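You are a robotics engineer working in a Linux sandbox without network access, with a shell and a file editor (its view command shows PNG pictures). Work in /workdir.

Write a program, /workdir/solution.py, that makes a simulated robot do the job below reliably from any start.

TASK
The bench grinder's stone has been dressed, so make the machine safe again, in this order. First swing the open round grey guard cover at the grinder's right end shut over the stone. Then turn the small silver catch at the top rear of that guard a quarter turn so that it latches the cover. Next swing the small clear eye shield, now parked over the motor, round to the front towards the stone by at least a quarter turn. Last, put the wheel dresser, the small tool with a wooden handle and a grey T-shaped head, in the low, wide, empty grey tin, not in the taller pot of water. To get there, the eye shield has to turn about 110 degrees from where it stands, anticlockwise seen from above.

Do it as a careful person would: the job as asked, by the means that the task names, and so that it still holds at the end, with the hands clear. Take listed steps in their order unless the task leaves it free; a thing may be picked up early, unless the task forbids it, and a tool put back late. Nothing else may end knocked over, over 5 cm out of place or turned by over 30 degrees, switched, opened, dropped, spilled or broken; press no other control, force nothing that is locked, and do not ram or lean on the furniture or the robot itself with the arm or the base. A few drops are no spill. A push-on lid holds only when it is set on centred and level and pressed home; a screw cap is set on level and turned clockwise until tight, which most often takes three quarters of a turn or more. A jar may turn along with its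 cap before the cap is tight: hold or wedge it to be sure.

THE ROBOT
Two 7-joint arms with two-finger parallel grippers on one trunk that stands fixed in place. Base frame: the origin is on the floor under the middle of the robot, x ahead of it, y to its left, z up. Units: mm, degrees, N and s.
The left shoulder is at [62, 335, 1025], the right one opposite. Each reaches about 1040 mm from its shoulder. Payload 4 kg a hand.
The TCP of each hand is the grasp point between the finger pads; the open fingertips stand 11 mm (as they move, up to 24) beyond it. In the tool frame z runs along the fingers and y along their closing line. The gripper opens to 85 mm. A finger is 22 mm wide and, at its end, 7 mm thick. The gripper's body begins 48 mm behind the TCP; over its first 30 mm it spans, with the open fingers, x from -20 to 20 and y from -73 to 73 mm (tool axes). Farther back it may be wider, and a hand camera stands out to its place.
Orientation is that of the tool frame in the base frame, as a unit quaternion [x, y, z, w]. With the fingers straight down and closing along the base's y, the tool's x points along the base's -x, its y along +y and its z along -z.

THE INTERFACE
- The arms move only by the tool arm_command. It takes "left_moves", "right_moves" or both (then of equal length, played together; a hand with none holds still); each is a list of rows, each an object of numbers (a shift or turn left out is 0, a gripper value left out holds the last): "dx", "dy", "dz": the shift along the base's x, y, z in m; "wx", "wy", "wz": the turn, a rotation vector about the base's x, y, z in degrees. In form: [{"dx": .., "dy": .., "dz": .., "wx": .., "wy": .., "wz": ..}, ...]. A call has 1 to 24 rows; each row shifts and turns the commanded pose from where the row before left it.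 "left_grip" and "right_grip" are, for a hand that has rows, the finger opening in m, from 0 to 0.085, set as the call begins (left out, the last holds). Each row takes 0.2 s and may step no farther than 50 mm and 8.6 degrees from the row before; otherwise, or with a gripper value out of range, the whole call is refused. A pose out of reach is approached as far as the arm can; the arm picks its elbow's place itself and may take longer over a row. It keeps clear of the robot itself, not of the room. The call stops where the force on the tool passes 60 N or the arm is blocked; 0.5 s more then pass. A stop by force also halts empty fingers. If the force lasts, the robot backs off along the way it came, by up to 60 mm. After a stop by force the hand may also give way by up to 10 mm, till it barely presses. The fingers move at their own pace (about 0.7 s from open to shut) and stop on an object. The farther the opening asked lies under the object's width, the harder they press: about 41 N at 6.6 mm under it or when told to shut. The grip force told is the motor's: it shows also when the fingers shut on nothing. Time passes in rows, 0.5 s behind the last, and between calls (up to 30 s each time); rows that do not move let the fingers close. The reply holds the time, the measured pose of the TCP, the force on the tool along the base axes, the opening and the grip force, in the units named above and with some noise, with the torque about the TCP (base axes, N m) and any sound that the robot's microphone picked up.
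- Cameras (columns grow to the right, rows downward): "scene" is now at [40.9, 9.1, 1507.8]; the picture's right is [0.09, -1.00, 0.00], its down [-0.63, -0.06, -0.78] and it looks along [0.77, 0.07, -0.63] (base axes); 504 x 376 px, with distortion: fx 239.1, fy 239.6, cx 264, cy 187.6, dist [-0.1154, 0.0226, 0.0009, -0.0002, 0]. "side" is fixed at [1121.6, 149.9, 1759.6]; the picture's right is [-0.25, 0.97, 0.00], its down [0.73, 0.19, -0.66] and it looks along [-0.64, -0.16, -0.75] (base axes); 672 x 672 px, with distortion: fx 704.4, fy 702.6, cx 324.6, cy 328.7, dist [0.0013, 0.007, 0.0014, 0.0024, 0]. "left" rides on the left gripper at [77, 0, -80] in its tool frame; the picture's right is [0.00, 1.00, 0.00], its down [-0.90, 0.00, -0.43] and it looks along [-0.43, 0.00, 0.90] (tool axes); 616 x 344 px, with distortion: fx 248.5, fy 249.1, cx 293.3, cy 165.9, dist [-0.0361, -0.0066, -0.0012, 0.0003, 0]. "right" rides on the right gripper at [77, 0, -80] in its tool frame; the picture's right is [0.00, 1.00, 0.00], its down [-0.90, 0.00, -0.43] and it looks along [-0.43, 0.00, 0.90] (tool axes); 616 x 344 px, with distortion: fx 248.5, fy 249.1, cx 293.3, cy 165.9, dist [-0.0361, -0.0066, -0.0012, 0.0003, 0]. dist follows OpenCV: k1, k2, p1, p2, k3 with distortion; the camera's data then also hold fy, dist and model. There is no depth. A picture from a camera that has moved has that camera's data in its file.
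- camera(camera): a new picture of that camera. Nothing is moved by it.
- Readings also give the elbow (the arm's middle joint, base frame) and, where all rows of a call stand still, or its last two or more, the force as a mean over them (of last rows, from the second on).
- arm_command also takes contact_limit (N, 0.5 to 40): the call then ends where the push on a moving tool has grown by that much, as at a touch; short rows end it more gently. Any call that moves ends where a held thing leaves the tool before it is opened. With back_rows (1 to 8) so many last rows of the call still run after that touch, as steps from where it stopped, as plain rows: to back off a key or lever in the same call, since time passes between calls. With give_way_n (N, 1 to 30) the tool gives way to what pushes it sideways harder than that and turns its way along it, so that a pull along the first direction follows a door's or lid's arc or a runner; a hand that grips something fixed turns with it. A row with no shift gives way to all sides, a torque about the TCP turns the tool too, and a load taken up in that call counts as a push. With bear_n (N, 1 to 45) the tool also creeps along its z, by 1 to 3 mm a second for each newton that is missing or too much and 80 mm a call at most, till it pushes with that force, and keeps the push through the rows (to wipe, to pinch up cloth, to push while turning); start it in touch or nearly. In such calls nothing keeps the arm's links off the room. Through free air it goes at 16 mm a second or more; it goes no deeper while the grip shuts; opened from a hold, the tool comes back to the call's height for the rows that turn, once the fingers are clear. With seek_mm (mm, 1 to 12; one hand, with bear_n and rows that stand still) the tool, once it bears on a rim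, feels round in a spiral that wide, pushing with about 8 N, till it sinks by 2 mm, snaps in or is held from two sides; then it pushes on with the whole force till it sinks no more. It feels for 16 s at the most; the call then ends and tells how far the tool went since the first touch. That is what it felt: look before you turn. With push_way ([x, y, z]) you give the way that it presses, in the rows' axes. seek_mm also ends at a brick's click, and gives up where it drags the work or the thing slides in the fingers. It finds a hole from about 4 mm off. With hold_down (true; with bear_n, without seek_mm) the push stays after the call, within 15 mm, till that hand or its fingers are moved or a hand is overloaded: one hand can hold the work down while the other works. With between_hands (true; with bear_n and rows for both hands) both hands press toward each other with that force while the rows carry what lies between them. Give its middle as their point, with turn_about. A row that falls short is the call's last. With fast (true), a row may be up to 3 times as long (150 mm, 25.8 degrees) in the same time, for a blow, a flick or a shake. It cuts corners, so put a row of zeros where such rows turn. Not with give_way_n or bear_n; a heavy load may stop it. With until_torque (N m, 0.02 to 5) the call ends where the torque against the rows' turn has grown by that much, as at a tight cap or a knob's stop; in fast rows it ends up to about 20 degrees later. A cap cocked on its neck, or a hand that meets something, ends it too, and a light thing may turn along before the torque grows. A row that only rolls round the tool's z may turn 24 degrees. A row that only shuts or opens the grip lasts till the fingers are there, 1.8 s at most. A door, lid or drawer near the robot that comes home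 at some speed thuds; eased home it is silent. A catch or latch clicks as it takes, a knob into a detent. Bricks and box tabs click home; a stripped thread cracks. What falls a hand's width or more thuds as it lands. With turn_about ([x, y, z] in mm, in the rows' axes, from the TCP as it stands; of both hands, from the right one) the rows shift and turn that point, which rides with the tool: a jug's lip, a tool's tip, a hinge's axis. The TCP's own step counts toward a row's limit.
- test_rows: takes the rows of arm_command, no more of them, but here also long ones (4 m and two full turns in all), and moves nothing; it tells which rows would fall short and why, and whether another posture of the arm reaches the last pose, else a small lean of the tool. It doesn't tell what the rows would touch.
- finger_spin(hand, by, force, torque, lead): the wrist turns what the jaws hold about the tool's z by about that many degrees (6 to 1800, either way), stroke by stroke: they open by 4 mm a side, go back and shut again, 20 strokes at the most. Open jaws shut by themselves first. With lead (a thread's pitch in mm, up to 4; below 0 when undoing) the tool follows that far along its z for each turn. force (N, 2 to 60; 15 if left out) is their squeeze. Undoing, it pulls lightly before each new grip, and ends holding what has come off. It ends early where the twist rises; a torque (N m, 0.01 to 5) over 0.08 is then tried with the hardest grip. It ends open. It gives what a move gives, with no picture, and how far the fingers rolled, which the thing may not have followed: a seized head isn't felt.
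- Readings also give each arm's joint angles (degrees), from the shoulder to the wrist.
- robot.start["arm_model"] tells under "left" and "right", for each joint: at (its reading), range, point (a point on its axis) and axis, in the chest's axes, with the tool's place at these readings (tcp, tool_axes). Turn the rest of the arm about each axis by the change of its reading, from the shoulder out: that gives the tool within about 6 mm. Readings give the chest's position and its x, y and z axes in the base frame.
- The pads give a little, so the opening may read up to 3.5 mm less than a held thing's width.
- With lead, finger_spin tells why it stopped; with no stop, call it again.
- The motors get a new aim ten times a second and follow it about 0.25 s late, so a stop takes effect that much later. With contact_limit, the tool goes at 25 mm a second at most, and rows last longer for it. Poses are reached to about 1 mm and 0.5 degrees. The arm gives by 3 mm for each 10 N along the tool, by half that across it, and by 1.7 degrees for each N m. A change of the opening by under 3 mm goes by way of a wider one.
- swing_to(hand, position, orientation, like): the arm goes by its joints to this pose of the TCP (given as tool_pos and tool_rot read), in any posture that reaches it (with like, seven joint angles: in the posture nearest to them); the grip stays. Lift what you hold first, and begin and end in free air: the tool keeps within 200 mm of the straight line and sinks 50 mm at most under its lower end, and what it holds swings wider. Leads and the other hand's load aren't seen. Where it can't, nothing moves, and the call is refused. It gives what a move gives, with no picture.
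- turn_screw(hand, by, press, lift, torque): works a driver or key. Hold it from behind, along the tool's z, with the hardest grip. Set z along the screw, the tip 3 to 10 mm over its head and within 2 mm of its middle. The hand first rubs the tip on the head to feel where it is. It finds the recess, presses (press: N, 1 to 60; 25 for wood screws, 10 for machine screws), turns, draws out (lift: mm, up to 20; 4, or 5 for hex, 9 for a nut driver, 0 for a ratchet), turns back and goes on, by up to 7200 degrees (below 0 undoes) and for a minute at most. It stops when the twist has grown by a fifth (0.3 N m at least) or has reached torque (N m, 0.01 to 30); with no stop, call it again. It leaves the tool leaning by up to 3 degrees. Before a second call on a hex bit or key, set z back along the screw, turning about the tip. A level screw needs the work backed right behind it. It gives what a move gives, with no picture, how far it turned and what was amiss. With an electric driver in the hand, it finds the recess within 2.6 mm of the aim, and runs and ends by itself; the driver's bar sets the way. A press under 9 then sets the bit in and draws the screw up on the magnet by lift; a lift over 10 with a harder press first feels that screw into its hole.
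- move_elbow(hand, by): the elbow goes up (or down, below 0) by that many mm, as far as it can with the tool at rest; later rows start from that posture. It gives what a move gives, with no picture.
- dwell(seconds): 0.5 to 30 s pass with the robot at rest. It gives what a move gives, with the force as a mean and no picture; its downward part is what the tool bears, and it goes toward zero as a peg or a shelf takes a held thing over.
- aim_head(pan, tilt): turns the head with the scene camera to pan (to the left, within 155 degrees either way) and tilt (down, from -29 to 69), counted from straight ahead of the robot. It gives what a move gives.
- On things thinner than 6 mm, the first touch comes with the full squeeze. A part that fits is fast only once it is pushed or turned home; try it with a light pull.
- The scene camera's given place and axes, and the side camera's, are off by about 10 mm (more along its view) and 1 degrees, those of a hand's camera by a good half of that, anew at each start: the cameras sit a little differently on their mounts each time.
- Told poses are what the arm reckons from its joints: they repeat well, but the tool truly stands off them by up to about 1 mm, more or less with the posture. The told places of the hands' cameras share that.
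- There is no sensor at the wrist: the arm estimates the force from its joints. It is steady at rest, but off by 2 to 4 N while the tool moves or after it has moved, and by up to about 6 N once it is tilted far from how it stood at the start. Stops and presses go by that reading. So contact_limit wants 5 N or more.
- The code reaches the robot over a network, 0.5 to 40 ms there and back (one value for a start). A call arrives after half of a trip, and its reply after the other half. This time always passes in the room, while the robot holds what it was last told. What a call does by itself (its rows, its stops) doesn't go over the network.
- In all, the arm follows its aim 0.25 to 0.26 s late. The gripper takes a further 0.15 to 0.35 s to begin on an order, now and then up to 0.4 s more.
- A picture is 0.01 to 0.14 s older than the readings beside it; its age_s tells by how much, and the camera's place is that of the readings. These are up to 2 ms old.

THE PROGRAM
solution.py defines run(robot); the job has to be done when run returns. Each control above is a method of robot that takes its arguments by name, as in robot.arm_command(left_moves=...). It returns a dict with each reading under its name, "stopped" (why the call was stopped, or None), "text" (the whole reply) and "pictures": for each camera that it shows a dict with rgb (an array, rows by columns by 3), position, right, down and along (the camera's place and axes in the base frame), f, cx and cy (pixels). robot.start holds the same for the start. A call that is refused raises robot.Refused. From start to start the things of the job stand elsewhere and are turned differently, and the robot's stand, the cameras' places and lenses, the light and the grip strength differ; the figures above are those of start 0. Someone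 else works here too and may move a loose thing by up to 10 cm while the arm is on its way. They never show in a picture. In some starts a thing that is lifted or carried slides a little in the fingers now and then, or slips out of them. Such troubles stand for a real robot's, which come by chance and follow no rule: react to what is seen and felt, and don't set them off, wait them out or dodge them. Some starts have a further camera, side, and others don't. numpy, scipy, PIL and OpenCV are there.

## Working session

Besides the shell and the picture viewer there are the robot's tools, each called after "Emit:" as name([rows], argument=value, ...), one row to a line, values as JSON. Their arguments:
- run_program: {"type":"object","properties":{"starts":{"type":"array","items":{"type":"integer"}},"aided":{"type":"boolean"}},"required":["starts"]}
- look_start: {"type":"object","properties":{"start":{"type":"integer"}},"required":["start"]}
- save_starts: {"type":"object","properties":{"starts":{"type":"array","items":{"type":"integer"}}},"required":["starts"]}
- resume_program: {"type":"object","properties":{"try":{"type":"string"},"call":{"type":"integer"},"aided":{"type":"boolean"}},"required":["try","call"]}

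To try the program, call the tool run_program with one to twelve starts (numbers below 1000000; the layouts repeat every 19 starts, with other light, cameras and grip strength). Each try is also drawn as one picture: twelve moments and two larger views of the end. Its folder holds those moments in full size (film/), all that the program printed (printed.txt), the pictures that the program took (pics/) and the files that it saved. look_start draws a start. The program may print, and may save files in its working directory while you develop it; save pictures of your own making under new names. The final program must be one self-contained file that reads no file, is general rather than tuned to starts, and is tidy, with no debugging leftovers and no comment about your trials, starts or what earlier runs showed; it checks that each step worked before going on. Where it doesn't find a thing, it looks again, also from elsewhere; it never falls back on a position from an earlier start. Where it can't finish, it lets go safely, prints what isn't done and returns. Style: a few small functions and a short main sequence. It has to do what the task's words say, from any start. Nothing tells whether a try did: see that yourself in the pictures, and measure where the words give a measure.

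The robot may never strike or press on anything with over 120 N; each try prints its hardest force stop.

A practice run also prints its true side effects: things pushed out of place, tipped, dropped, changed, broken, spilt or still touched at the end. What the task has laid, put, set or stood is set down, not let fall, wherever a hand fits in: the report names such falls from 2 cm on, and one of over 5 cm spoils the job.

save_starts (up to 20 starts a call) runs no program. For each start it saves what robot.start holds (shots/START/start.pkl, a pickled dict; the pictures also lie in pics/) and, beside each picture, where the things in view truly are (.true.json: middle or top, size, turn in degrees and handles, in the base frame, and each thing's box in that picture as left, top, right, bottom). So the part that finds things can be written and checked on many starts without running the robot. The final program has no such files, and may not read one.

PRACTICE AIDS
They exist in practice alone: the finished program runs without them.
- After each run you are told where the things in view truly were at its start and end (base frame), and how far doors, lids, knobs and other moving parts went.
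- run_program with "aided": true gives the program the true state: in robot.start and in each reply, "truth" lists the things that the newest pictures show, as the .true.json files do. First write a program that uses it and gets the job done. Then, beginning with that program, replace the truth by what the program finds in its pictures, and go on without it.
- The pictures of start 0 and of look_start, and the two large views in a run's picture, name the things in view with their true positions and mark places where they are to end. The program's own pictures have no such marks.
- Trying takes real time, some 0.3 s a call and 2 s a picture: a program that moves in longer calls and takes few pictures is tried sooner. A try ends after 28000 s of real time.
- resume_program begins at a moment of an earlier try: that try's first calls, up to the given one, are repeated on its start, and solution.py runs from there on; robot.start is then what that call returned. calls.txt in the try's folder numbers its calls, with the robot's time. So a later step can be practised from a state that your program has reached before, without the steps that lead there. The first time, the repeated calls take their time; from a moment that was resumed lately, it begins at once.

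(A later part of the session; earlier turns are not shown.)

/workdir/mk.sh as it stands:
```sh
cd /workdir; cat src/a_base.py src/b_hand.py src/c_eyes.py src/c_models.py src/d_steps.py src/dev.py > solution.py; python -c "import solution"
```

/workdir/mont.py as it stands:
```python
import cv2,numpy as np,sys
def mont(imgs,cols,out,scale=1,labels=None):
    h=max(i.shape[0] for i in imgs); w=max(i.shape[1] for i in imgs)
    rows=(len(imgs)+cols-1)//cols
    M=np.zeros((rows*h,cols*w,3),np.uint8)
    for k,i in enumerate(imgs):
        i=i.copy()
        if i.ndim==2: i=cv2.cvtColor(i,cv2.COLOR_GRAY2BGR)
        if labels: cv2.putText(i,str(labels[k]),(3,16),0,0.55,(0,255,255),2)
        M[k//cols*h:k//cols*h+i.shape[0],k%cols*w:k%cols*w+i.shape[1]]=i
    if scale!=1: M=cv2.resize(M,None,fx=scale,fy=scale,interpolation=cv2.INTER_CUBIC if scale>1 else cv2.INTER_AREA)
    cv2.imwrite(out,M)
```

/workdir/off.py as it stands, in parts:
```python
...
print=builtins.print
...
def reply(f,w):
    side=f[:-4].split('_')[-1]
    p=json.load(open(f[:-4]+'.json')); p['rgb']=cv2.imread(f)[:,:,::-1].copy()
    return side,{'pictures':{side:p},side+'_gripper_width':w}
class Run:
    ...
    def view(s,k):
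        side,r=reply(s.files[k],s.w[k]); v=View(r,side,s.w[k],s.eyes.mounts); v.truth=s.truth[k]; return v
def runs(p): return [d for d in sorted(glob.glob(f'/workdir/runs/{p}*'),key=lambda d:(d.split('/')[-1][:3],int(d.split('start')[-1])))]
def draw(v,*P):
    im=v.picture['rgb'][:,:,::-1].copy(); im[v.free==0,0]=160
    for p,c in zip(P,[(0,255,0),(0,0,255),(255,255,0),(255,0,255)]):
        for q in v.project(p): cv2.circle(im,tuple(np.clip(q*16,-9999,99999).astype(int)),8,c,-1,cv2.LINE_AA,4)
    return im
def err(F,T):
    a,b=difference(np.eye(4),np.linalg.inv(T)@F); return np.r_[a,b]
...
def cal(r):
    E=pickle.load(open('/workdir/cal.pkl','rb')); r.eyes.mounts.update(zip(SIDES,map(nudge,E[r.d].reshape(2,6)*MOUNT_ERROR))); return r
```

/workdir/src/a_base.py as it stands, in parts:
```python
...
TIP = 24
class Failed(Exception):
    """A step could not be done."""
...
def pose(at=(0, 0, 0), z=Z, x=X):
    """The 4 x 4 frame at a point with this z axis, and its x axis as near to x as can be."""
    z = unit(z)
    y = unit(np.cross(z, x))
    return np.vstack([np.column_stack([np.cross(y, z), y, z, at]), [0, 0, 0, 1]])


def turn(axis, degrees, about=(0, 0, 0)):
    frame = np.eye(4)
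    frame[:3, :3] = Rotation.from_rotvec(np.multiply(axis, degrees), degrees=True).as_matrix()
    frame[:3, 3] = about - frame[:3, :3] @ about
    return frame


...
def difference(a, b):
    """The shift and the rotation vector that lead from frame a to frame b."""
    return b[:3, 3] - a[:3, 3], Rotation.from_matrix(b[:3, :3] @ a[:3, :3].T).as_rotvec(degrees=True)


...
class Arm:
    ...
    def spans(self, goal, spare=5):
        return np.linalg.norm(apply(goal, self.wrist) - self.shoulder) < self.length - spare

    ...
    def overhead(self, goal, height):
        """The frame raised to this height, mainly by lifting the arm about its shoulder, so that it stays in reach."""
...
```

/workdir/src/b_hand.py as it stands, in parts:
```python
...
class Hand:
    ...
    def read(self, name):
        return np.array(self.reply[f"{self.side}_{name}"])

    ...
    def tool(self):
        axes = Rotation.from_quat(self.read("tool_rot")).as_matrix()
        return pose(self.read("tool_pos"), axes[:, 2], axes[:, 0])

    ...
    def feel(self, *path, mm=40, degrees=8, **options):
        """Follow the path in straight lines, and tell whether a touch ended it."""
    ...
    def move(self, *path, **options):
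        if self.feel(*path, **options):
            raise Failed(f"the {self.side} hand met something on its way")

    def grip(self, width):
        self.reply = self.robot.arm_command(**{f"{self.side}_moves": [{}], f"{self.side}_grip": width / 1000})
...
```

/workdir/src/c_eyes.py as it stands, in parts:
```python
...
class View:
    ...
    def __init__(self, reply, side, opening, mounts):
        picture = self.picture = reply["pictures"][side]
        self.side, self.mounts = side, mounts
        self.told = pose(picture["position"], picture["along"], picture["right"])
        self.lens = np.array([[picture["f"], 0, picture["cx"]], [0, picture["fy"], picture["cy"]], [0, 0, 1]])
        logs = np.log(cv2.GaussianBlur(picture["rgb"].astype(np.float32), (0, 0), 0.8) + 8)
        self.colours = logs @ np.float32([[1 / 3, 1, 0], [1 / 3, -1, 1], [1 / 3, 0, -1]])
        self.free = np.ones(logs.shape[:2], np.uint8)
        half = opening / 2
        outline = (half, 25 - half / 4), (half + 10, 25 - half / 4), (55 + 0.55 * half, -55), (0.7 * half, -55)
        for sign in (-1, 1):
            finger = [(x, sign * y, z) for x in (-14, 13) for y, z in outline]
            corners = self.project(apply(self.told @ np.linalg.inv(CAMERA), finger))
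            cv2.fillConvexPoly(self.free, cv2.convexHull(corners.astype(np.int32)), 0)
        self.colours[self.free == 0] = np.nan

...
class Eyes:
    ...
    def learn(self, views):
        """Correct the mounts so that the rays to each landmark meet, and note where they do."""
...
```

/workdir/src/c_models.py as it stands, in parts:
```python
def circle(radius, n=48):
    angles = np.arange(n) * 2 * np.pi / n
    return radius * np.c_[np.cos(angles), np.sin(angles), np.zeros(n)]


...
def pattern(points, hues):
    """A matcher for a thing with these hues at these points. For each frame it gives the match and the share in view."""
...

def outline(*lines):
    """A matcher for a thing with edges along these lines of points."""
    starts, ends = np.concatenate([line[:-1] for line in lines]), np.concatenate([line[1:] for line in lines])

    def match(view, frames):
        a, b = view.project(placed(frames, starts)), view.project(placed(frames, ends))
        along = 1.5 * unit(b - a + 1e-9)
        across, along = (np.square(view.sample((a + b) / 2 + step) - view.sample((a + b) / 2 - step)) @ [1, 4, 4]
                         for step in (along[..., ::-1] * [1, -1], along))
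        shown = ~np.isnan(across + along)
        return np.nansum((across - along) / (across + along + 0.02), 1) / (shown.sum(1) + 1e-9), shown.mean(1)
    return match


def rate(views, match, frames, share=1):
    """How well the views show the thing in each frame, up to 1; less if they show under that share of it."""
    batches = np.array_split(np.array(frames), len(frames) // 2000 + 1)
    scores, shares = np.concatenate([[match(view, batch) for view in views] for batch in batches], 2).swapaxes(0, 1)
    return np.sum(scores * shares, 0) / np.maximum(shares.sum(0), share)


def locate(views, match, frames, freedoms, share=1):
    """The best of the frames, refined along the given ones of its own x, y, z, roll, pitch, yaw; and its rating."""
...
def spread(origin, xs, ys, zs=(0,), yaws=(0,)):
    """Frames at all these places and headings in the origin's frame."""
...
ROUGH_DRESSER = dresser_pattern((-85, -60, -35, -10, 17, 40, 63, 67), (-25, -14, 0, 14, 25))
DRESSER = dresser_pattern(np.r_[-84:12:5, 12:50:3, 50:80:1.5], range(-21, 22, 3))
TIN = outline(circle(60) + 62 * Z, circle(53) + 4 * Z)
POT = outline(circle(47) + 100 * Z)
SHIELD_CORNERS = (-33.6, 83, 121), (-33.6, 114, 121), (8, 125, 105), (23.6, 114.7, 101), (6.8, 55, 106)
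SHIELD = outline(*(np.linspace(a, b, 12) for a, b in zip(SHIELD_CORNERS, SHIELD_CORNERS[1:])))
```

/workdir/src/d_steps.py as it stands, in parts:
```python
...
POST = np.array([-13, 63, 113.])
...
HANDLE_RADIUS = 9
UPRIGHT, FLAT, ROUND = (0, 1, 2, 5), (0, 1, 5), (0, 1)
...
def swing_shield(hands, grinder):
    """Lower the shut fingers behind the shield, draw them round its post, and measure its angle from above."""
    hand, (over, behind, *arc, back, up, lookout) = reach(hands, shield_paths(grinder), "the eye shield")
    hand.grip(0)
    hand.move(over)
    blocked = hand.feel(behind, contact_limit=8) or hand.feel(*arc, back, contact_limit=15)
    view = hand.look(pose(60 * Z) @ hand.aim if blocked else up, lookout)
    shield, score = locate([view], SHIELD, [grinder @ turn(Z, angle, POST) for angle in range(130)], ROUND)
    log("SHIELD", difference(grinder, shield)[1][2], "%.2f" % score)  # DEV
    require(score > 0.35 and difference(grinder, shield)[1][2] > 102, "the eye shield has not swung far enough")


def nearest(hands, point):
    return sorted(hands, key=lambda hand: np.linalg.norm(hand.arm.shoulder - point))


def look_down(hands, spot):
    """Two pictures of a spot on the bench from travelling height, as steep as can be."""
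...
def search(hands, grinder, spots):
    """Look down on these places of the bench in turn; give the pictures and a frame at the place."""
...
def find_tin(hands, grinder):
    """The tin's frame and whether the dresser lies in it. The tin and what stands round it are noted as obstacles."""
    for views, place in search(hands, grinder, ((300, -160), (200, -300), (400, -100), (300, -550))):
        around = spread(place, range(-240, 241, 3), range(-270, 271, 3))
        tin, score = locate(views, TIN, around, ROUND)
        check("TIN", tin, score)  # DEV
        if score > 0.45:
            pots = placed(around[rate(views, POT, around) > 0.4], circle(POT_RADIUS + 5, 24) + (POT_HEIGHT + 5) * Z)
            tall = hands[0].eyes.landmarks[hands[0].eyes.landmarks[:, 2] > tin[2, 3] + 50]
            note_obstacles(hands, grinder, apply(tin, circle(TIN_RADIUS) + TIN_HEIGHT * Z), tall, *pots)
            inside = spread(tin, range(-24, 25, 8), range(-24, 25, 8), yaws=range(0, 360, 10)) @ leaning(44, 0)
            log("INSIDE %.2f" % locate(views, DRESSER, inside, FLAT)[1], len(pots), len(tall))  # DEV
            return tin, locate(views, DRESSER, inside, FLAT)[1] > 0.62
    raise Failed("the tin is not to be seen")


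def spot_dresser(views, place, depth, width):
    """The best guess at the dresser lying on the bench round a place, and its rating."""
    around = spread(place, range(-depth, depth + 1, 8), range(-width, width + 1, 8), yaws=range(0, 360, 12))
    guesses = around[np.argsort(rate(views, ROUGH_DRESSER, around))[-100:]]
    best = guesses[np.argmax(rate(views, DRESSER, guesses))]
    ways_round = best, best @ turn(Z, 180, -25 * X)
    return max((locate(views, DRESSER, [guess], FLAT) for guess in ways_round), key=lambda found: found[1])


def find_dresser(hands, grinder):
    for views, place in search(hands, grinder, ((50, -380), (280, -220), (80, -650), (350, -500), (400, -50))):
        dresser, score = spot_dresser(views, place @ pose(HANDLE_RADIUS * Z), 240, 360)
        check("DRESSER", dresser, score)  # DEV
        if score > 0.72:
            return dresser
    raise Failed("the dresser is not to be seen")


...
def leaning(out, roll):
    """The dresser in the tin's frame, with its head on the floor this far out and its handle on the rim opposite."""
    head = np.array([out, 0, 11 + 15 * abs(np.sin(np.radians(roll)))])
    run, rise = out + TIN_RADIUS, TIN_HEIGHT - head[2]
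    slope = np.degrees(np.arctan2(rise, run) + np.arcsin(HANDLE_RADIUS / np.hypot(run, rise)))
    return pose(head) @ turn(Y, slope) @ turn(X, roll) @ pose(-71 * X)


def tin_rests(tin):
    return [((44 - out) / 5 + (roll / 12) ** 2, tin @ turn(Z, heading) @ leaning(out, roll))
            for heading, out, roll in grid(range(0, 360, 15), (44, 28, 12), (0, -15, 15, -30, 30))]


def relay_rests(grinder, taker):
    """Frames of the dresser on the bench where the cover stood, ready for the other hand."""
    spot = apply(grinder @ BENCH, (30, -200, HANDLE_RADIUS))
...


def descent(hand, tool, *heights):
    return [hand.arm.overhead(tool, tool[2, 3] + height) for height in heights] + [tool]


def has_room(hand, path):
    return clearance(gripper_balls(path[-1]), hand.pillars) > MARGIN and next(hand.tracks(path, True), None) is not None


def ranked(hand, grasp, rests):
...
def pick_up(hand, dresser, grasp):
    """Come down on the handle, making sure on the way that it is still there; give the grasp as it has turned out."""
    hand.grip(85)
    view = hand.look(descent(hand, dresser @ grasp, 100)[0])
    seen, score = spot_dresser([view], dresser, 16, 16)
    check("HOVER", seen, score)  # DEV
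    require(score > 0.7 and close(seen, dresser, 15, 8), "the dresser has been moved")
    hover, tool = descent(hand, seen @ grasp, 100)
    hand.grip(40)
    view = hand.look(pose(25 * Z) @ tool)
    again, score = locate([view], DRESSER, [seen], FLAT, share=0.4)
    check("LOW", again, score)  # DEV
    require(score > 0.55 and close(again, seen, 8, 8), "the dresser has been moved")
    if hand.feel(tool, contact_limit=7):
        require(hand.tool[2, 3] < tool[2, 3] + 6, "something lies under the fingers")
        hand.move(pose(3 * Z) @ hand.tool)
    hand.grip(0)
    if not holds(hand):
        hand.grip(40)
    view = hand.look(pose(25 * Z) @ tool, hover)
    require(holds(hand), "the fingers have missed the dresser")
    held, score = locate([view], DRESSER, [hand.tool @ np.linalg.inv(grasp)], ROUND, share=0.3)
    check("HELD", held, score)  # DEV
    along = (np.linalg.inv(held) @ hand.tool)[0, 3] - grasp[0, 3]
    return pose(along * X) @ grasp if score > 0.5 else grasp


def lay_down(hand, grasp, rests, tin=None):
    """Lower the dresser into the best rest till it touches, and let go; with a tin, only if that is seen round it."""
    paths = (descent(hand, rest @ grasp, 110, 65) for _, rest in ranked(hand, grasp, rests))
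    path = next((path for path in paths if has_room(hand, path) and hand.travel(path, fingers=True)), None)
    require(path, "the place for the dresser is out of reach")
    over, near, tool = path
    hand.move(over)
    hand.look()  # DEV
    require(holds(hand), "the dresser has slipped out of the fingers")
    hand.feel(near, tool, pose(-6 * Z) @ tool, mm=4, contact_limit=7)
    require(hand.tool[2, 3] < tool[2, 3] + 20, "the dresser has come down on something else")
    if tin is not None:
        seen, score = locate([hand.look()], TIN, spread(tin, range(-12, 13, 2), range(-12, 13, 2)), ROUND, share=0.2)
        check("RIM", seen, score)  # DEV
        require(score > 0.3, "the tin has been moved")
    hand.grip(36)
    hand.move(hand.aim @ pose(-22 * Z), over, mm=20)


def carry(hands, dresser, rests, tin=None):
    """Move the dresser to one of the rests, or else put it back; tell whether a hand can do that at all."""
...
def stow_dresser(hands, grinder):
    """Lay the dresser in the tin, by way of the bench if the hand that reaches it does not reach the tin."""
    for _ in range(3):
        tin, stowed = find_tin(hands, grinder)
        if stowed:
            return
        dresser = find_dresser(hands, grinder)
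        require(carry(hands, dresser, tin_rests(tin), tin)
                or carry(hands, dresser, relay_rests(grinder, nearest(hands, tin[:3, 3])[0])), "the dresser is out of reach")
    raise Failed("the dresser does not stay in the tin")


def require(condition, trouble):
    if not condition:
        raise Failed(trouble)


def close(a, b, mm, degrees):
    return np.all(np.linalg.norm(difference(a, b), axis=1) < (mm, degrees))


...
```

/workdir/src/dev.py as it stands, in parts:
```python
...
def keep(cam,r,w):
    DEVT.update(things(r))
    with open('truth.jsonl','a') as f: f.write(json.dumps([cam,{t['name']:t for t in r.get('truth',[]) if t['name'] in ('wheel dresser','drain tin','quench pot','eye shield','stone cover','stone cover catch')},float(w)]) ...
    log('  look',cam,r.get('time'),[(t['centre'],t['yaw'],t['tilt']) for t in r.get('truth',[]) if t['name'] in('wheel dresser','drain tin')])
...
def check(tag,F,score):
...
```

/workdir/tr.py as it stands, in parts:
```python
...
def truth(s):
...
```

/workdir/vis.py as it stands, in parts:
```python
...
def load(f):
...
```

```bash
cd /workdir && grep -E "^(GRINDER|COVER|CATCH|SHIELD|TIN|INSIDE|RIM)" runs/009_start*/log.txt | sed 's/runs.009_start//; s/.log.txt//; s/at \[[^]]*\] [-0-9.]* //' | awk -F: '{a[$1]=a[$1]" | "$2} END{for(k in a) print k a[k]}'; echo; grep -E "^(DRESSER|WAY|HOVER|LOW)" runs/009_start16/log.txt | head -8; echo; sed -n '/^LOW/,$p' runs/009_start1/log.txt | grep -v "^learn\|^down\|^TIN\|^INSIDE" | cut -c1-250 | sed 's/ q \[[^]]*\]//; s/\[-0.0, -0.0, 111.2\]//' | head -62
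```

```text
1 | GRINDER 0.84 err [ 1.7 -0.8 -0.8 -0.3] | COVER gap 0.1 True | CATCH 3.1 90.7 | SHIELD 104.00000000000003 0.40 | TIN 0.74 err [ 2.2 -0.8] | INSIDE 0.42 38 136 | TIN 0.73 err [-0.5 -1.8] | INSIDE 0.41 36 232 | RIM 0.43 err [ 1.  -0.8] | TIN 0.66 err [-0.5 -1.1] | INSIDE 0.84 36 232
3 | GRINDER 0.88 err [ 0.6  0.5  0.  -0.2] | COVER gap 0.7 True | CATCH 3.3 91.3 | SHIELD 109.00000000000006 0.79 | TIN 0.73 err [0.6 2.2] | INSIDE 0.38 43 117 | RIM 0.50 err [1.6 0.7] | TIN 0.59 err [0.6 0.9] | INSIDE 0.81 43 249
9 | GRINDER 0.86 err [ 0.5 -0.7 -1.  -0.2] | COVER gap 0.0 True | CATCH 3.2 91.0 | SHIELD 111.00000000000003 0.81 | TIN 0.66 err [-1.2  0.8] | INSIDE 0.37 31 108 | TIN 0.66 err [0.  0.8] | INSIDE 0.46 32 168 | RIM 0.51 err [ 2.5 -0.8] | TIN 0.52 err [-0.5  0.8] | INSIDE 0.84 31 168
16 | GRINDER 0.85 err [-0.2 -1.  -1.8 -0.5] | COVER gap 0.2 True | CATCH 3.0 90.9 | SHIELD 110.0 0.84 | TIN 0.75 err [ 0.8 -0.7] | INSIDE 0.48 64 151 | TIN 0.75 err [ 1.1 -0.3] | INSIDE 0.47 63 258 | TIN 0.75 err [ 1.3 -0.5] | INSIDE 0.48 64 258 | TIN 0.74 err [ 1.  -0.1] | INSIDE 0.48 63 258 | TIN 0.74 err [ 1.1 -0.3] | INSIDE 0.48 66 258 | TIN 0.74 err [ 1.  -0.1] | INSIDE 0.48 68 258
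18 | GRINDER 0.85 err [ 0.7 -0.7 -0.2 -0.2] | COVER gap -0.2 True | CATCH 3.1 90.8 | SHIELD 109.0 0.75 | TIN 0.75 err [-0.1  0.2] | INSIDE 0.49 44 103 | RIM 0.45 err [2.7 0.2] | TIN 0.65 err [ 0.4 -0.5] | INSIDE 0.83 40 208
26 | GRINDER 0.83 err [-0.5 -0.9  1.2 -0.3] | COVER gap 0.2 True | CATCH 3.3 90.8 | SHIELD 110.99999999999999 0.81 | TIN 0.61 err [-0.9  2.9] | INSIDE 0.31 50 203 | RIM 0.51 err [ 1.2 -0.7] | TIN 0.50 err [-0.7  1.6] | INSIDE 0.76 49 302

DRESSER 0.91 at [ 403.5 -367.9  867.2] -32.3 err [-0.8 -1.5 -1.8  0.   0.  -0.3]
WAY right -4.1 z [   0.    0. -100.] flip False
HOVER 0.69 at [ 405.6 -367.4  867.2] -32.3 err [ 0.7 -0.  -1.8  0.   0.  -0.3]
DRESSER 0.91 at [ 403.5 -367.9  867.2] -32.3 err [-0.8 -1.5 -1.8  0.   0.  -0.3]
WAY right -4.1 z [   0.    0. -100.] flip False
HOVER 0.70 at [ 406.4 -367.9  867.2] -31.8 err [ 1.7 -0.  -1.8  0.   0.   0.2]
DRESSER 0.91 at [ 403.5 -367.9  867.2] -32.3 err [-0.8 -1.5 -1.8  0.   0.  -0.3]
WAY right -4.1 z [   0.    0. -100.] flip False

LOW 0.89 at [ 631.5 -329.8  868.2] 123.7 err [-1.4 -0.8 -0.8  0.   0.  -0.2]
  r move 136.6 [  63.6 -453.   -87.2] err 0.6 0.2 F [-0.7, -0.5, 1.2] w 40.0 0.0   
  r grip 137.9 [  63.6 -452.9  -87.3]  F [-0.4, -0.3, 1.3] w 17.6 42.3   
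  r move 139.0 [  78.8 -452.9   12.5] err 0.7 0.2 F [0.4, -0.8, 0.8] w 0.0 18.0   
  look right None [([664.0, -316.0, 869.0], 143.0, 0), ([923.0, 4.0, 891.0], -90.0, 0)]
FAILED the fingers have missed the dresser
  r move 139.9 [  77.9 -453.7   34.6] err 201.4 19.3 F [-1.1, 1.0, 4.4] w 0.0 33.2 stopped in row 2 (right hand): the held thing left the tool; the commanded pose is now the measured one  
FAILED the right hand met something on its way
  r move 141.7 [  47.6 -453.9  227.8] err 6.2 0.8 F [0.6, 0.0, -0.7] w 0.0 33.9   
  r swing [26 46  0 18  9 79 -3] 146.7 [ 204.7 -158.   233.9] err 0.6 0.3 F [0.5, 0.5, 0.7] w 0.0 33.7   
  r grip 148.4 [ 204.8 -158.5  234.3]  F [0.4, 0.8, 0.5] w 85.2 0.0   
  r move 149.3 [ 214.2 -155.1  185.6] err 0.6 0.2 F [0.0, -1.1, 1.3] w 85.2 0.1   
  look right None [([664.0, -316.0, 869.0], 143.0, 0), ([923.0, 4.0, 891.0], -90.0, 0)]
  r move 150.4 [ 239.7 -224.   185.4] err 0.8 0.1 F [0.5, -0.1, -0.7] w 85.2 0.1   
  look right None [([664.0, -316.0, 869.0], 143.0, 0), ([923.0, 4.0, 891.0], -90.0, 0)]
  r move 156.5 [ 229.1 -225.6  232.8] err 1.7 0.4 F [1.2, 1.3, 0.2] w 85.2 0.0   
  r swing [ 20  -5   0  95  16  53 -16] 160.6 [ -49.2 -358.8  234.3] err 0.6 0.2 F [1.6, 0.3, 0.7] w 85.2 0.1   
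  r grip 161.3 [ -48.9 -358.4  234.1]  F [1.6, 0.1, 0.6] w 85.2 0.1   
  r move 162.2 [ -33.5 -354.6  185.1] err 0.6 0.3 F [1.3, -0.7, -0.6] w 85.2 0.1   
  look right None [([664.0, -316.0, 869.0], 143.0, 0), ([923.0, 4.0, 891.0], -90.0, 0)]
  r move 163.3 [ -23.1 -427.9  185.9] err 0.8 0.3 F [0.0, -0.1, 0.7] w 85.2 0.1   
  look right None [([664.0, -316.0, 869.0], 143.0, 0), ([923.0, 4.0, 891.0], -90.0, 0)]
DRESSER 0.94 at [ 664.9 -315.7  868.2] 142.5 err [-0.6 -0.8 -0.8  0.   0.  -0.5]
WAY right -2.4 z [-34.2   0.  -94. ] flip False
  r move 167.0 [ -39.8 -429.2  233.5] err 0.7 0.2 F [0.6, 0.0, 0.1] w 85.2 0.0   
  r swing [ 11   9   0  84  27  46 -64] 171.8 [  84.7 -437.8  234. ] err 0.8 0.3 F [1.3, -1.3, -1.2] w 85.2 0.1   
  r grip 172.5 [  84.7 -437.7  233.9]  F [1.1, -1.3, -1.0] w 85.2 0.1   
  r move 174.2 [ 111.4 -436.7   12.9] err 0.5 0.2 F [-0.7, -0.3, 0.0] w 85.2 0.0   
  look right None [([664.0, -316.0, 869.0], 143.0, 0), ([923.0, 4.0, 891.0], -90.0, 0)]
HOVER 0.88 at [ 666.3 -316.5  868.2] 142.8 err [-2.1 -1.  -0.8  0.   0.  -0.3]
  r grip 175.8 [ 111.2 -436.7   12.6]  F [-0.7, -0.1, 0.0] w 40.4 0.1   
  r move 176.9 [  98.1 -437.9  -62.1] err 0.2 0.4 F [0.2, -0.4, 0.4] w 40.4 0.1   
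  look right None [([664.0, -316.0, 869.0], 143.0, 0), ([923.0, 4.0, 891.0], -90.0, 0)]
LOW 0.87 at [ 665.9 -317.4  868.2] 143.0 err [-2.4 -0.  -0.8  0.   0.  -0. ]
  r move 178.4 [  98.2 -438.3  -88. ] err 0.8 0.4 F [0.4, -1.2, 0.3] w 40.4 0.1   
  r grip 179.7 [  98.2 -438.3  -87.7]  F [0.8, -1.3, 0.3] w 17.6 42.9   
  r move 180.8 [ 112.5 -437.3   12.4] err 0.5 0.3 F [0.0, -0.3, -1.4] w 17.6 42.9   
  look right None [([682.0, -314.0, 969.0], 142.0, 9), ([923.0, 4.0, 891.0], -90.0, 0)]
HELD 0.75 at [ 683.3 -314.6  967.9] 142.1 err [-1.2 -0.3 -1.3 -5.8 -1.7  0.1]
  r move 182.8 [  85.5 -438.3  233. ] err 1.0 0.5 F [0.9, -0.7, -2.2] w 17.6 42.7   
  r swing [ 28  55   0  22  35  43 -44] 187.0 [ 350.7 -123.7  234.3] err 0.4 0.2 F [1.0, -2.2, -1.4] w 17.6 42.7   
  r move 188.6 [ 367.8 -117.3   67. ] err 7.8 0.6 F [-0.4, -0.8, 1.3] w 17.6 42.2   
  look right None [([945.0, 5.0, 1022.0], 178.0, 38), ([923.0, 4.0, 891.0], -90.0, 0)]
  r move 194.1 [ 363.9 -118.7  -31.3] err 25.5 1.3 F [1.5, -0.4, -0.7] w 17.6 42.8   
  r move 196.1 [ 362.8 -118.5  -46.5] err 10.3 0.3 F [-0.4, -0.6, 0.6] w 17.6 43.0 stopped in row 7 (right hand): the force on the tool changed by as much as was asked; the commanded pose now lies on the row's line, as
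  look right None [([938.0, 3.0, 908.0], 179.0, 30), ([923.0, 4.0, 891.0], -90.0, 0)]
RIM 0.43 at [924.    3.2 859.2] -0.3 err [ 1.  -0.8]
  r grip 197.2 [ 362.8 -118.6  -46.6]  F [0.6, -0.5, 0.0] w 35.5 0.0   
  r move 199.2 [ 366.9 -118.    60. ] err 1.5 0.3 F [0.8, 0.9, -0.6] w 35.5 0.1   
  r move 200.7 [ 349.6 -124.7  232.9] err 1.9 0.3 F [0.7, 0.6, -0.7] w 35.5 0.2   
  r swing [26 46  0 18  9 79 -3] 203.4 [ 204.2 -158.5  233.9] err 0.3 0.3 F [0.0, -0.7, -0.8] w 35.5 0.1   
  r grip 205.0 [ 204.2 -158.5  234.1]  F [0.1, -0.4, -0.6] w 85.2 0.1   
  r move 205.9 [ 213.9 -155.5  185.6] err 0.8 0.3 F [0.7, -0.3, 0.0] w 85.2 0.1   
  look right None [([937.0, 3.0, 908.0], 179.0, 30), ([923.0, 4.0, 891.0], -90.0, 0)]
  r move 207.6 [ 239.2 -222.9  186. ] err 1.1 0.3 F [1.0, 0.4, -0.8] w 85.2 0.0   
  look right None [([937.0, 3.0, 908.0], 179.0, 30), ([923.0, 4.0, 891.0], -90.0, 0)]
  r move 211.6 [ 229.3 -226.3  233.8] err 0.5 0.3 F [1.1, -0.5, 1.1] w 85.2 0.1   
```

```bash
cd /workdir && cat >> off.py <<'E'
def replay(d):
    """calibrate as the run did; give the run with tags: {tag:[index of the last picture before it]}"""
    global log
    log=lambda *a:None
    r=Run(d); k=0; done=0; r.tags={}
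    E=pickle.load(open('/workdir/cal.pkl','rb'))
    for l in open(d+'/log.txt'):
        if l.startswith('  look'): k+=1
        elif l.startswith('learn') and d not in E:
            n=int(l.split()[1])-len(r.eyes.seen); r.eyes.learn([r.view(j) for j in range(k-n,k)])
        elif l[0].isupper(): r.tags.setdefault(l.split()[0],[]).append(k-1)
    if d not in E: E[d]=r.eyes.errors; pickle.dump(E,open('/workdir/cal.pkl','wb'))
    return cal(r)
E
cat > t9.py <<'E'
from off import *
ims=[]
for p,tag,i in (('009_start16','HOVER',0),('008_start13','TIN',-1),('009_start26','TIN',-1),('009_start9','TIN',-1),('009_start1','HELD',0),('008_start13','RIM',0)):
    r=replay('/workdir/runs/'+p); ims.append(draw(r.view(r.tags[tag][i])))
mont(ims,3,'v/a.png',1)
E
python t9.py
```

```text
(no output)
```

View /workdir/v/a.png

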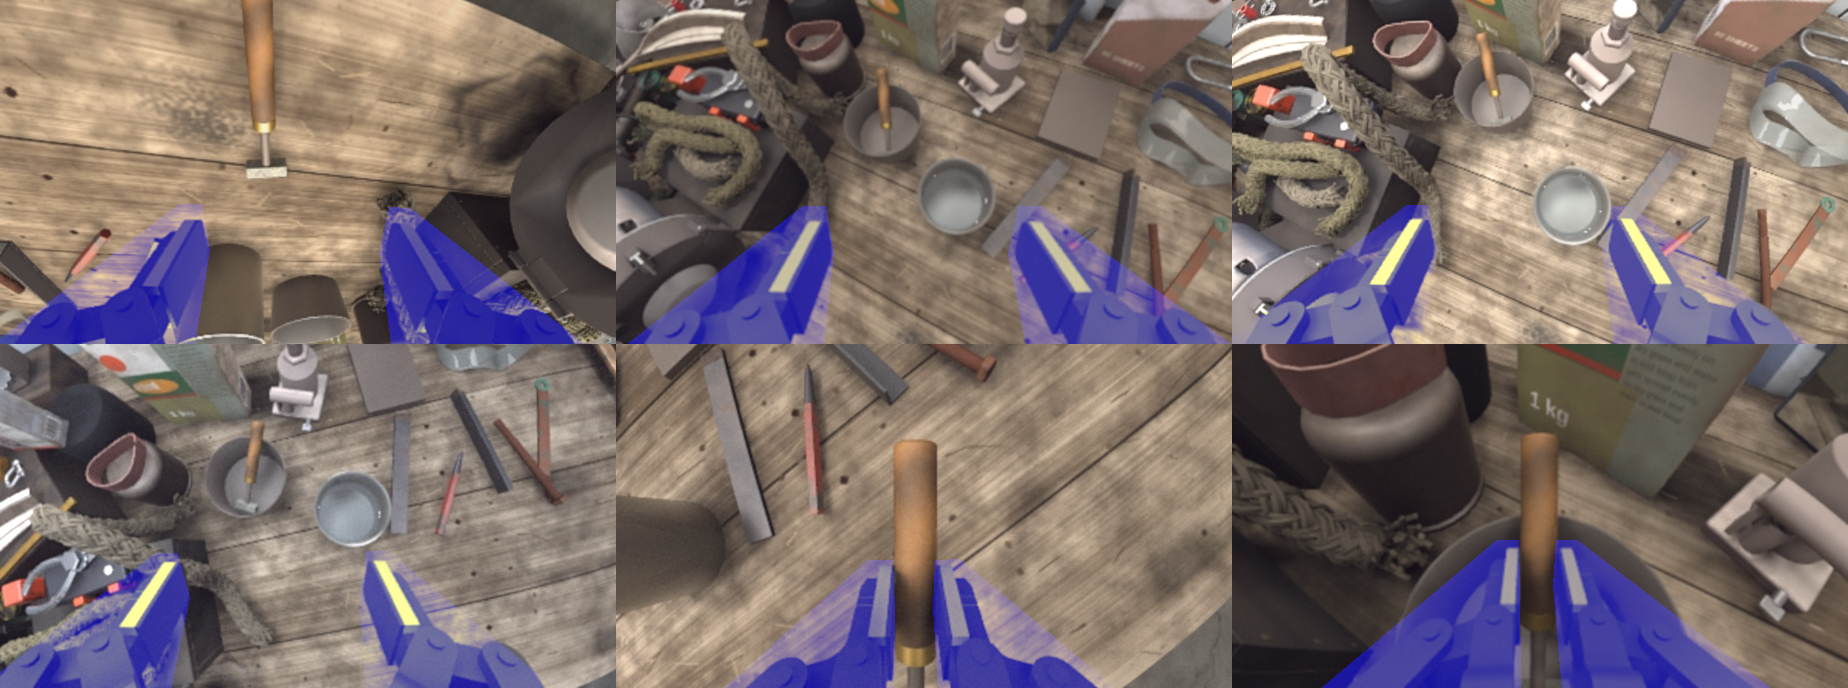

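```bash
cd /workdir && python - <<'E'
s=open('src/c_eyes.py').read()
old=s[s.index("        half = opening / 2"):s.index("            corners =")]
s=s.replace(old,"""        half, tip = opening / 2, TIP - opening / 7
        pad = (half, tip), (half + 9, tip), (half + 16, -20), (half, -20)
        link = (half, tip - 33), (half + 20, tip - 33), (55 + half / 2, -55), (0.8 * half, -55)
        for sign, part in itertools.product((-1, 1), (pad, link)):
            finger = [(x, sign * y, z) for x in (-12, 12) for y, z in part]
""")
open('src/c_eyes.py','w').write(s)
E
python t9.py; cat > t10.py <<'E'
from off import *
radii=(20,35,50,68,76)
GREY=pattern(np.concatenate([circle(r,16) for r in radii])+62*Z,np.outer(np.repeat(radii,16)<60,(-.035,-.08)))
RIM=outline(circle(60)+62*Z)
def both(view,frames): return np.mean([TIN(view,frames),GREY(view,frames)],0)
for d in runs('008')+runs('009'):
    r=replay(d)
    for tag,i in (('TIN',0),('TIN',-1),('RIM',0)):
        if tag not in r.tags: continue
        k=r.tags[tag][i]; V=[r.view(k)]+([r.view(k-1)] if tag=='TIN' else [])
        T=pose(np.r_[V[0].truth['drain tin']['centre'][:2],860]); w=240 if tag=='TIN' else 120; sh=1 if tag=='TIN' else .2
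        F=spread(T,range(-w,w+1,3),range(-w,w+1,3)); far=np.linalg.norm(F[:,:3,3]-T[:3,3],axis=1)>30
        print(r.n,tag,i,end='')
        for M in (TIN,GREY,both):
            g,s=locate(V,M,F[~far],(0,1),sh); print(' | %.2f other %.2f'%(s,rate(V,M,F[far],sh).max()),err(g,T)[:2],end='')
        print()
E
python t10.py
```

```text
13 TIN 0 | 0.61 other 0.32 [-2.  -1.2] | 0.84 other 0.65 [-5.  -6.8] | 0.70 other 0.43 [-2.  -1.8]
13 TIN -1 | 0.48 other 0.30 [-3.5  2. ] | 0.31 other 0.67 [-11.5  -3.5] | 0.36 other 0.42 [-4.2  1.5]
13 RIM 0 | 0.50 other 0.24 [-0.2  0.5] | 0.31 other 0.60 [ -2.2 -26.5] | 0.29 other 0.33 [0.  0.2]
1 TIN 0 | 0.74 other 0.33 [ 0.5 -1.8] | 0.95 other 0.69 [-5.2 -2.5] | 0.84 other 0.46 [ 0.5 -2. ]
1 TIN -1 | 0.66 other 0.33 [-0.8 -1. ] | 0.37 other 0.71 [-9.2 -2.5] | 0.50 other 0.46 [-1.  -1.2]
1 RIM 0 | 0.56 other 0.26 [1.2 0. ] | 0.24 other 0.41 [-10.  -11.8] | 0.33 other 0.24 [1.5 0. ]
3 TIN 0 | 0.73 other 0.34 [0.2 2.2] | 0.93 other 0.74 [ 3.5 -1. ] | 0.82 other 0.47 [0.2 2.2]
3 TIN -1 | 0.59 other 0.32 [0.8 1. ] | 0.34 other 0.74 [-1.8 -9.5] | 0.44 other 0.47 [0.2 1.5]
3 RIM 0 | 0.57 other 0.27 [1.8 0.8] | 0.27 other 0.76 [ 2.5 -3.8] | 0.35 other 0.42 [1.8 0.8]
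9 TIN 0 | 0.67 other 0.30 [-0.8  0.8] | 0.94 other 0.73 [ 1.8 -3.2] | 0.81 other 0.46 [-0.8  0.8]
9 TIN -1 | 0.53 other 0.31 [-1.5  0.8] | 0.35 other 0.71 [-6.2 -3. ] | 0.42 other 0.46 [-1.8  1. ]
9 RIM 0 | 0.59 other 0.18 [ 2.  -0.5] | 0.26 other 0.66 [ 3.2 -6. ] | 0.32 other 0.41 [ 2.2 -0.8]
16 TIN 0 | 0.75 other 0.39 [ 0.8 -0.2] | 0.88 other 0.69 [-3.2  3. ] | 0.81 other 0.48 [ 0.5 -0.5]
16 TIN -1 | 0.74 other 0.38 [0.8 0. ] | 0.88 other 0.71 [-2.2 -3. ] | 0.80 other 0.48 [ 0.5 -0.2]
18 TIN 0 | 0.75 other 0.33 [0.  0.2] | 0.91 other 0.73 [-5.8  0.8] | 0.83 other 0.45 [0.  0.2]
18 TIN -1 | 0.65 other 0.33 [ 0.2 -0.5] | 0.40 other 0.75 [-4.  -9.2] | 0.49 other 0.45 [ 0.2 -0.5]
18 RIM 0 | 0.53 other 0.22 [ 1.5 -0.8] | 0.39 other 0.61 [-2.2 -6. ] | 0.36 other 0.36 [ 1.  -0.8]
26 TIN 0 | 0.60 other 0.33 [-0.2  2.5] | 0.71 other 0.75 [-11.5   2. ] | 0.60 other 0.49 [-0.5  2.5]
26 TIN -1 | 0.51 other 0.34 [-0.5  1.2] | 0.22 other 0.75 [-7.2  7.8] | 0.34 other 0.49 [-0.5  1. ]
26 RIM 0 | 0.54 other 0.32 [ 0.5 -1.5] | 0.47 other 0.63 [-19.8   3.8] | 0.24 other 0.44 [-20.5   4. ]
```

View /workdir/v/a.png

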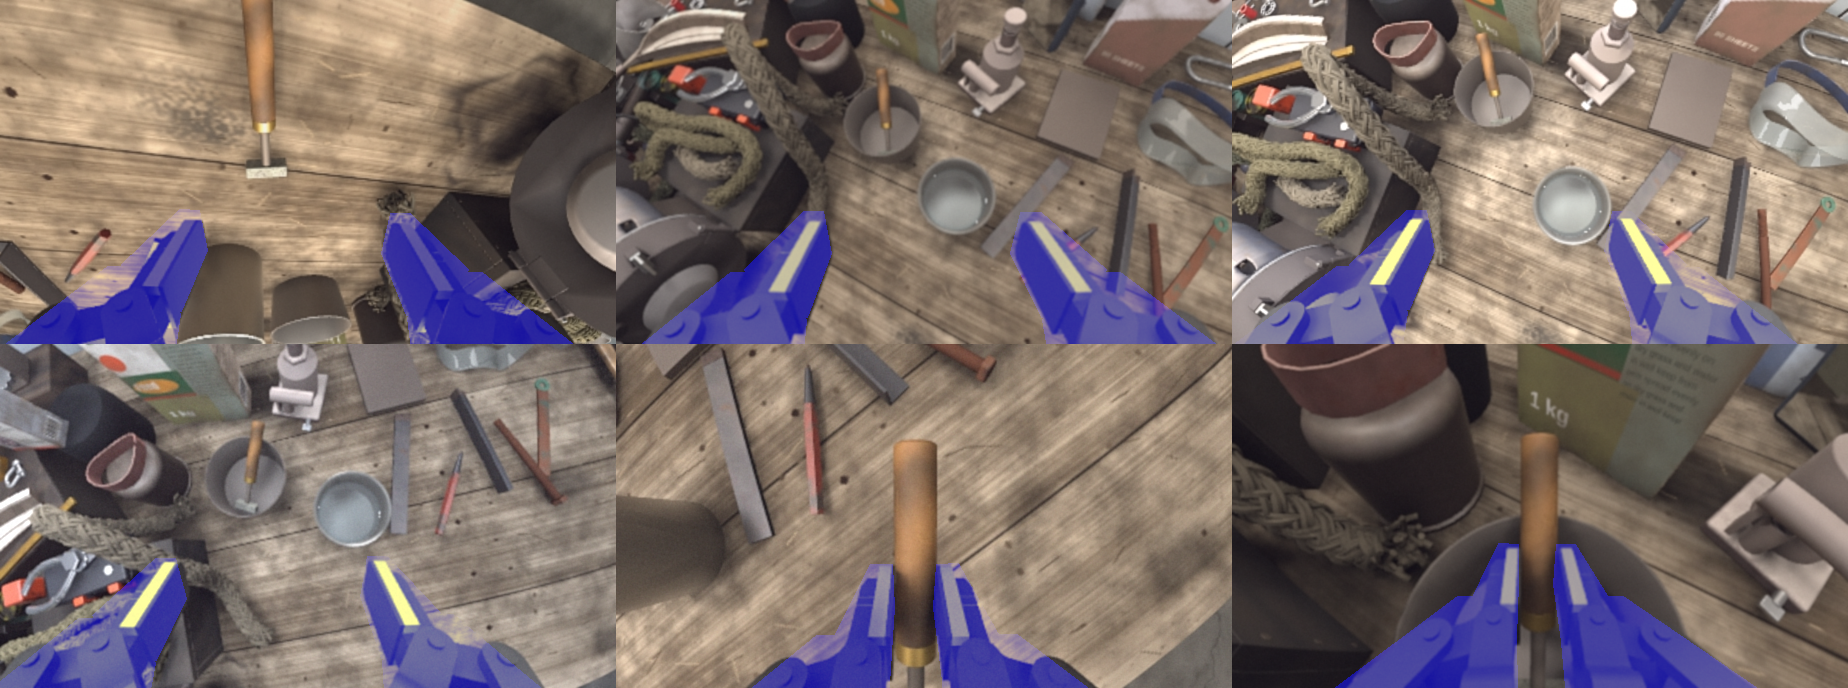

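```bash
cd /workdir && cat > t10.py <<'E'
from off import *
src=open('src/c_models.py').read(); src=src[src.index('def outline'):src.index('def rate')]
D=[]
for d in runs('008')+runs('009'):
    r=replay(d)
    for tag,i in (('TIN',0),('TIN',-1),('RIM',0)):
        if tag not in r.tags: continue
        k=r.tags[tag][i]; V=[r.view(k)]+([r.view(k-1)] if tag=='TIN' else [])
        T=pose(np.r_[V[0].truth['drain tin']['centre'][:2],860]); w=240 if tag=='TIN' else 120; sh=1 if tag=='TIN' else .2
        F=spread(T,range(-w,w+1,4),range(-w,w+1,4)); far=np.linalg.norm(F[:,:3,3]-T[:3,3],axis=1)>30
        D.append((tag,V,T,F[far],sh))
def test(R=60,Rf=53,zf=4,eps=.02,cw=4,st=1.5,other=False):
    exec(src.replace('0.02',str(eps)).replace('[1, 4, 4]',str([1,cw,cw])).replace('1.5',str(st)),globals())
    M=outline(circle(R)+62*Z,circle(Rf)+zf*Z); o=[]
    for tag,V,T,F,sh in D:
        g,s=locate(V,M,[T],(0,1),sh); o.append((tag=='TIN',s,rate(V,M,F,sh).max() if other else 0,np.linalg.norm(err(g,T)[:2])))
    o=np.array(o); print(R,Rf,zf,eps,cw,st,*['| mean %.2f min %.2f other %.2f err %.1f'%(x[:,1].mean(),x[:,1].min(),x[:,2].max(),x[:,3].mean()) for x in (o[o[:,0]==1],o[o[:,0]==0])])
for R in (59,60,61,62): test(R=R)
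for Rf in (51,52,54,55,57): test(Rf=Rf)
for eps,cw in ((.02,4),(.01,4),(.005,4),(.01,10),(.02,16)): test(eps=eps,cw=cw,other=True)
E
python t10.py
```

```text
59 53 4 0.02 4 1.5 | mean 0.62 min 0.47 other 0.00 err 1.4 | mean 0.51 min 0.46 other 0.00 err 2.5
60 53 4 0.02 4 1.5 | mean 0.64 min 0.48 other 0.00 err 1.6 | mean 0.55 min 0.50 other 0.00 err 1.5
61 53 4 0.02 4 1.5 | mean 0.65 min 0.50 other 0.00 err 1.6 | mean 0.53 min 0.48 other 0.00 err 1.4
62 53 4 0.02 4 1.5 | mean 0.64 min 0.50 other 0.00 err 1.4 | mean 0.48 min 0.38 other 0.00 err 1.4
60 51 4 0.02 4 1.5 | mean 0.60 min 0.42 other 0.00 err 1.5 | mean 0.45 min 0.40 other 0.00 err 2.8
60 52 4 0.02 4 1.5 | mean 0.63 min 0.45 other 0.00 err 1.4 | mean 0.52 min 0.47 other 0.00 err 2.1
60 54 4 0.02 4 1.5 | mean 0.64 min 0.49 other 0.00 err 1.7 | mean 0.55 min 0.51 other 0.00 err 1.1
60 55 4 0.02 4 1.5 | mean 0.62 min 0.48 other 0.00 err 1.5 | mean 0.48 min 0.44 other 0.00 err 0.9
60 57 4 0.02 4 1.5 | mean 0.53 min 0.42 other 0.00 err 1.7 | mean 0.36 min 0.28 other 0.00 err 2.1
60 53 4 0.02 4 1.5 | mean 0.64 min 0.48 other 0.41 err 1.6 | mean 0.55 min 0.50 other 0.26 err 1.5
60 53 4 0.01 4 1.5 | mean 0.72 min 0.56 other 0.45 err 1.7 | mean 0.62 min 0.56 other 0.31 err 1.6
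60 53 4 0.005 4 1.5 | mean 0.78 min 0.62 other 0.48 err 1.7 | mean 0.67 min 0.61 other 0.35 err 1.6
60 53 4 0.01 10 1.5 | mean 0.74 min 0.57 other 0.46 err 1.5 | mean 0.63 min 0.58 other 0.33 err 1.7
60 53 4 0.02 16 1.5 | mean 0.69 min 0.50 other 0.42 err 1.4 | mean 0.57 min 0.49 other 0.29 err 2.0
```

```bash
cd /workdir && python - <<'E'
s=open('src/c_models.py').read()
s=s.replace("+ 0.02)","+ 0.007)").replace("circle(60) + 62 * Z, circle(53) + 4 * Z","circle(60.5) + 62 * Z, circle(54) + 4 * Z")
s=s.replace("SHIELD_CORNERS = (-33.6, 83, 121), (-33.6, 114, 121), (8, 125, 105), (23.6, 114.7, 101), (6.8, 55, 106)","SHIELD_CORNERS = (-20.6, 20, 8), (-20.6, 51, 8), (21, 62, -8), (36.6, 51.7, -12), (19.8, -8, -7)")
open('src/c_models.py','w').write(s)
s=open('src/d_steps.py').read()
old=s[s.index("    shield, score = locate("):s.index("def nearest")]
s=s.replace(old,'''    anyhow = spread(grinder @ pose(POST), range(-4, 5, 2), range(-4, 5, 2), yaws=range(130))
    shield, score = locate([view], SHIELD, anyhow, FLAT)
    log("SHIELD %.1f" % difference(grinder, shield)[1][2], "%.2f" % score)  # DEV
    require(score > 0.5 and difference(grinder, shield)[1][2] > 102, "the eye shield has not swung far enough")


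''')
s=s.replace("if score > 0.45:","if score > 0.54:").replace("around) > 0.4]","around) > 0.5]").replace('score > 0.3, "the tin has been moved"','score > 0.42, "the tin is not where it was seen"')
s=s.replace("the dresser has been moved","the dresser is not where it was seen")
old=s[s.index("            inside = spread(tin"):s.index('    raise Failed("the tin is not to be seen")')]
s=s.replace(old,"            return tin, views\n").replace("The tin's frame and whether the dresser lies in it.","The tin's frame and the pictures that show it.")
s=s.replace('''def spot_dresser(''','''def lies_in(tin, views):
    inside = spread(tin, range(-24, 25, 8), range(-24, 25, 8), yaws=range(0, 360, 10)) @ leaning(44, 0)
    log("INSIDE %.2f" % locate(views, DRESSER, inside, FLAT)[1])  # DEV
    return bool(views) and locate(views, DRESSER, inside, FLAT)[1] > 0.62


def spot_dresser(''')
old=s[s.index("    for _ in range(3):\n        tin, stowed"):s.index("def require")]
s=s.replace(old,'''    tin, views = find_tin(hands, grinder)
    if lies_in(tin, views):
        return
    dresser = find_dresser(hands, grinder)
    if not carry(hands, dresser, tin_rests(tin), tin):
        require(carry(hands, dresser, relay_rests(grinder, nearest(hands, tin[:3, 3])[0])), "the dresser is out of reach")
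        require(carry(hands, find_dresser(hands, grinder), tin_rests(tin), tin), "the tin is out of reach")
    require(lies_in(tin, look_down(hands, tin[:3, 3])), "the dresser is not seen in the tin")


''')
old=s[s.index("def descent"):s.index("def has_room")]
s=s.replace(old,'''def descent(hand, tool, *heights):
    """A path down to the tool frame from these heights, plumb if the arm is long enough."""
    if hand.arm.spans(pose(heights[0] * Z) @ tool, 20):
        return [pose(height * Z) @ tool for height in (*heights, 0)]
    return [hand.arm.overhead(tool, tool[2, 3] + height) for height in (*heights, 0)]


''')
s=s.replace('''    seen, score = spot_dresser([view], dresser, 16, 16)''','''    seen, score = locate([view], DRESSER, [dresser], FLAT, share=0.6)''').replace("score > 0.7 and close(seen","score > 0.6 and close(seen")
old=s[s.index("def spot_dresser"):s.index('        check("DRESSER"')]
s=s.replace(old,'''def find_dresser(hands, grinder):
    for views, place in search(hands, grinder, ((50, -380), (280, -220), (80, -650), (350, -500), (400, -50))):
        around = spread(place, range(-240, 241, 8), range(-360, 361, 8), [HANDLE_RADIUS], range(0, 360, 12))
        guesses = around[np.argsort(rate(views, ROUGH_DRESSER, around))[-100:]]
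        found = locate(views, DRESSER, guesses, FLAT)
        reversed_ = locate(views, DRESSER, [found[0] @ turn(Z, 180, -25 * X)], FLAT)
        dresser, score = max(found, reversed_, key=lambda option: option[1])
''')
s=s.replace('"the fingers have missed the dresser"','"the dresser has not come up with the fingers"')
open('src/d_steps.py','w').write(s)
s=open('src/b_hand.py').read()
s=s.replace('''        if self.feel(*path, **options):
            raise Failed(f"the {self.side} hand met something on its way")
''','''        if self.feel(*path, **options):
            require("left the tool" in self.reply["stopped"], f"the {self.side} hand met something on its way")
            self.move(path[-1], **options)
''')
open('src/b_hand.py','w').write(s)
E
sh mk.sh; cat > summ.py <<'E'
import sys,glob,re
for d in sorted(glob.glob(f'/workdir/runs/{sys.argv[1]}*'),key=lambda d:int(d.split('start')[-1])):
    o=[]
    for l in open(d+'/log.txt'):
        if l[0].isupper():
            l=re.sub(r'at \[[^]]*\] [-0-9.]* err ','',l.strip()); l=re.sub(r'\s+',' ',l)
            w=l.split()
            if w[0] in('HOVER','LOW','DRESSER','TIN','RIM') and len(sys.argv)<3: l=' '.join(w[:2])
            o.append(l)
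    print(d.split('/')[-1],'|'.join(o))
E
```

```text
(no output)
```

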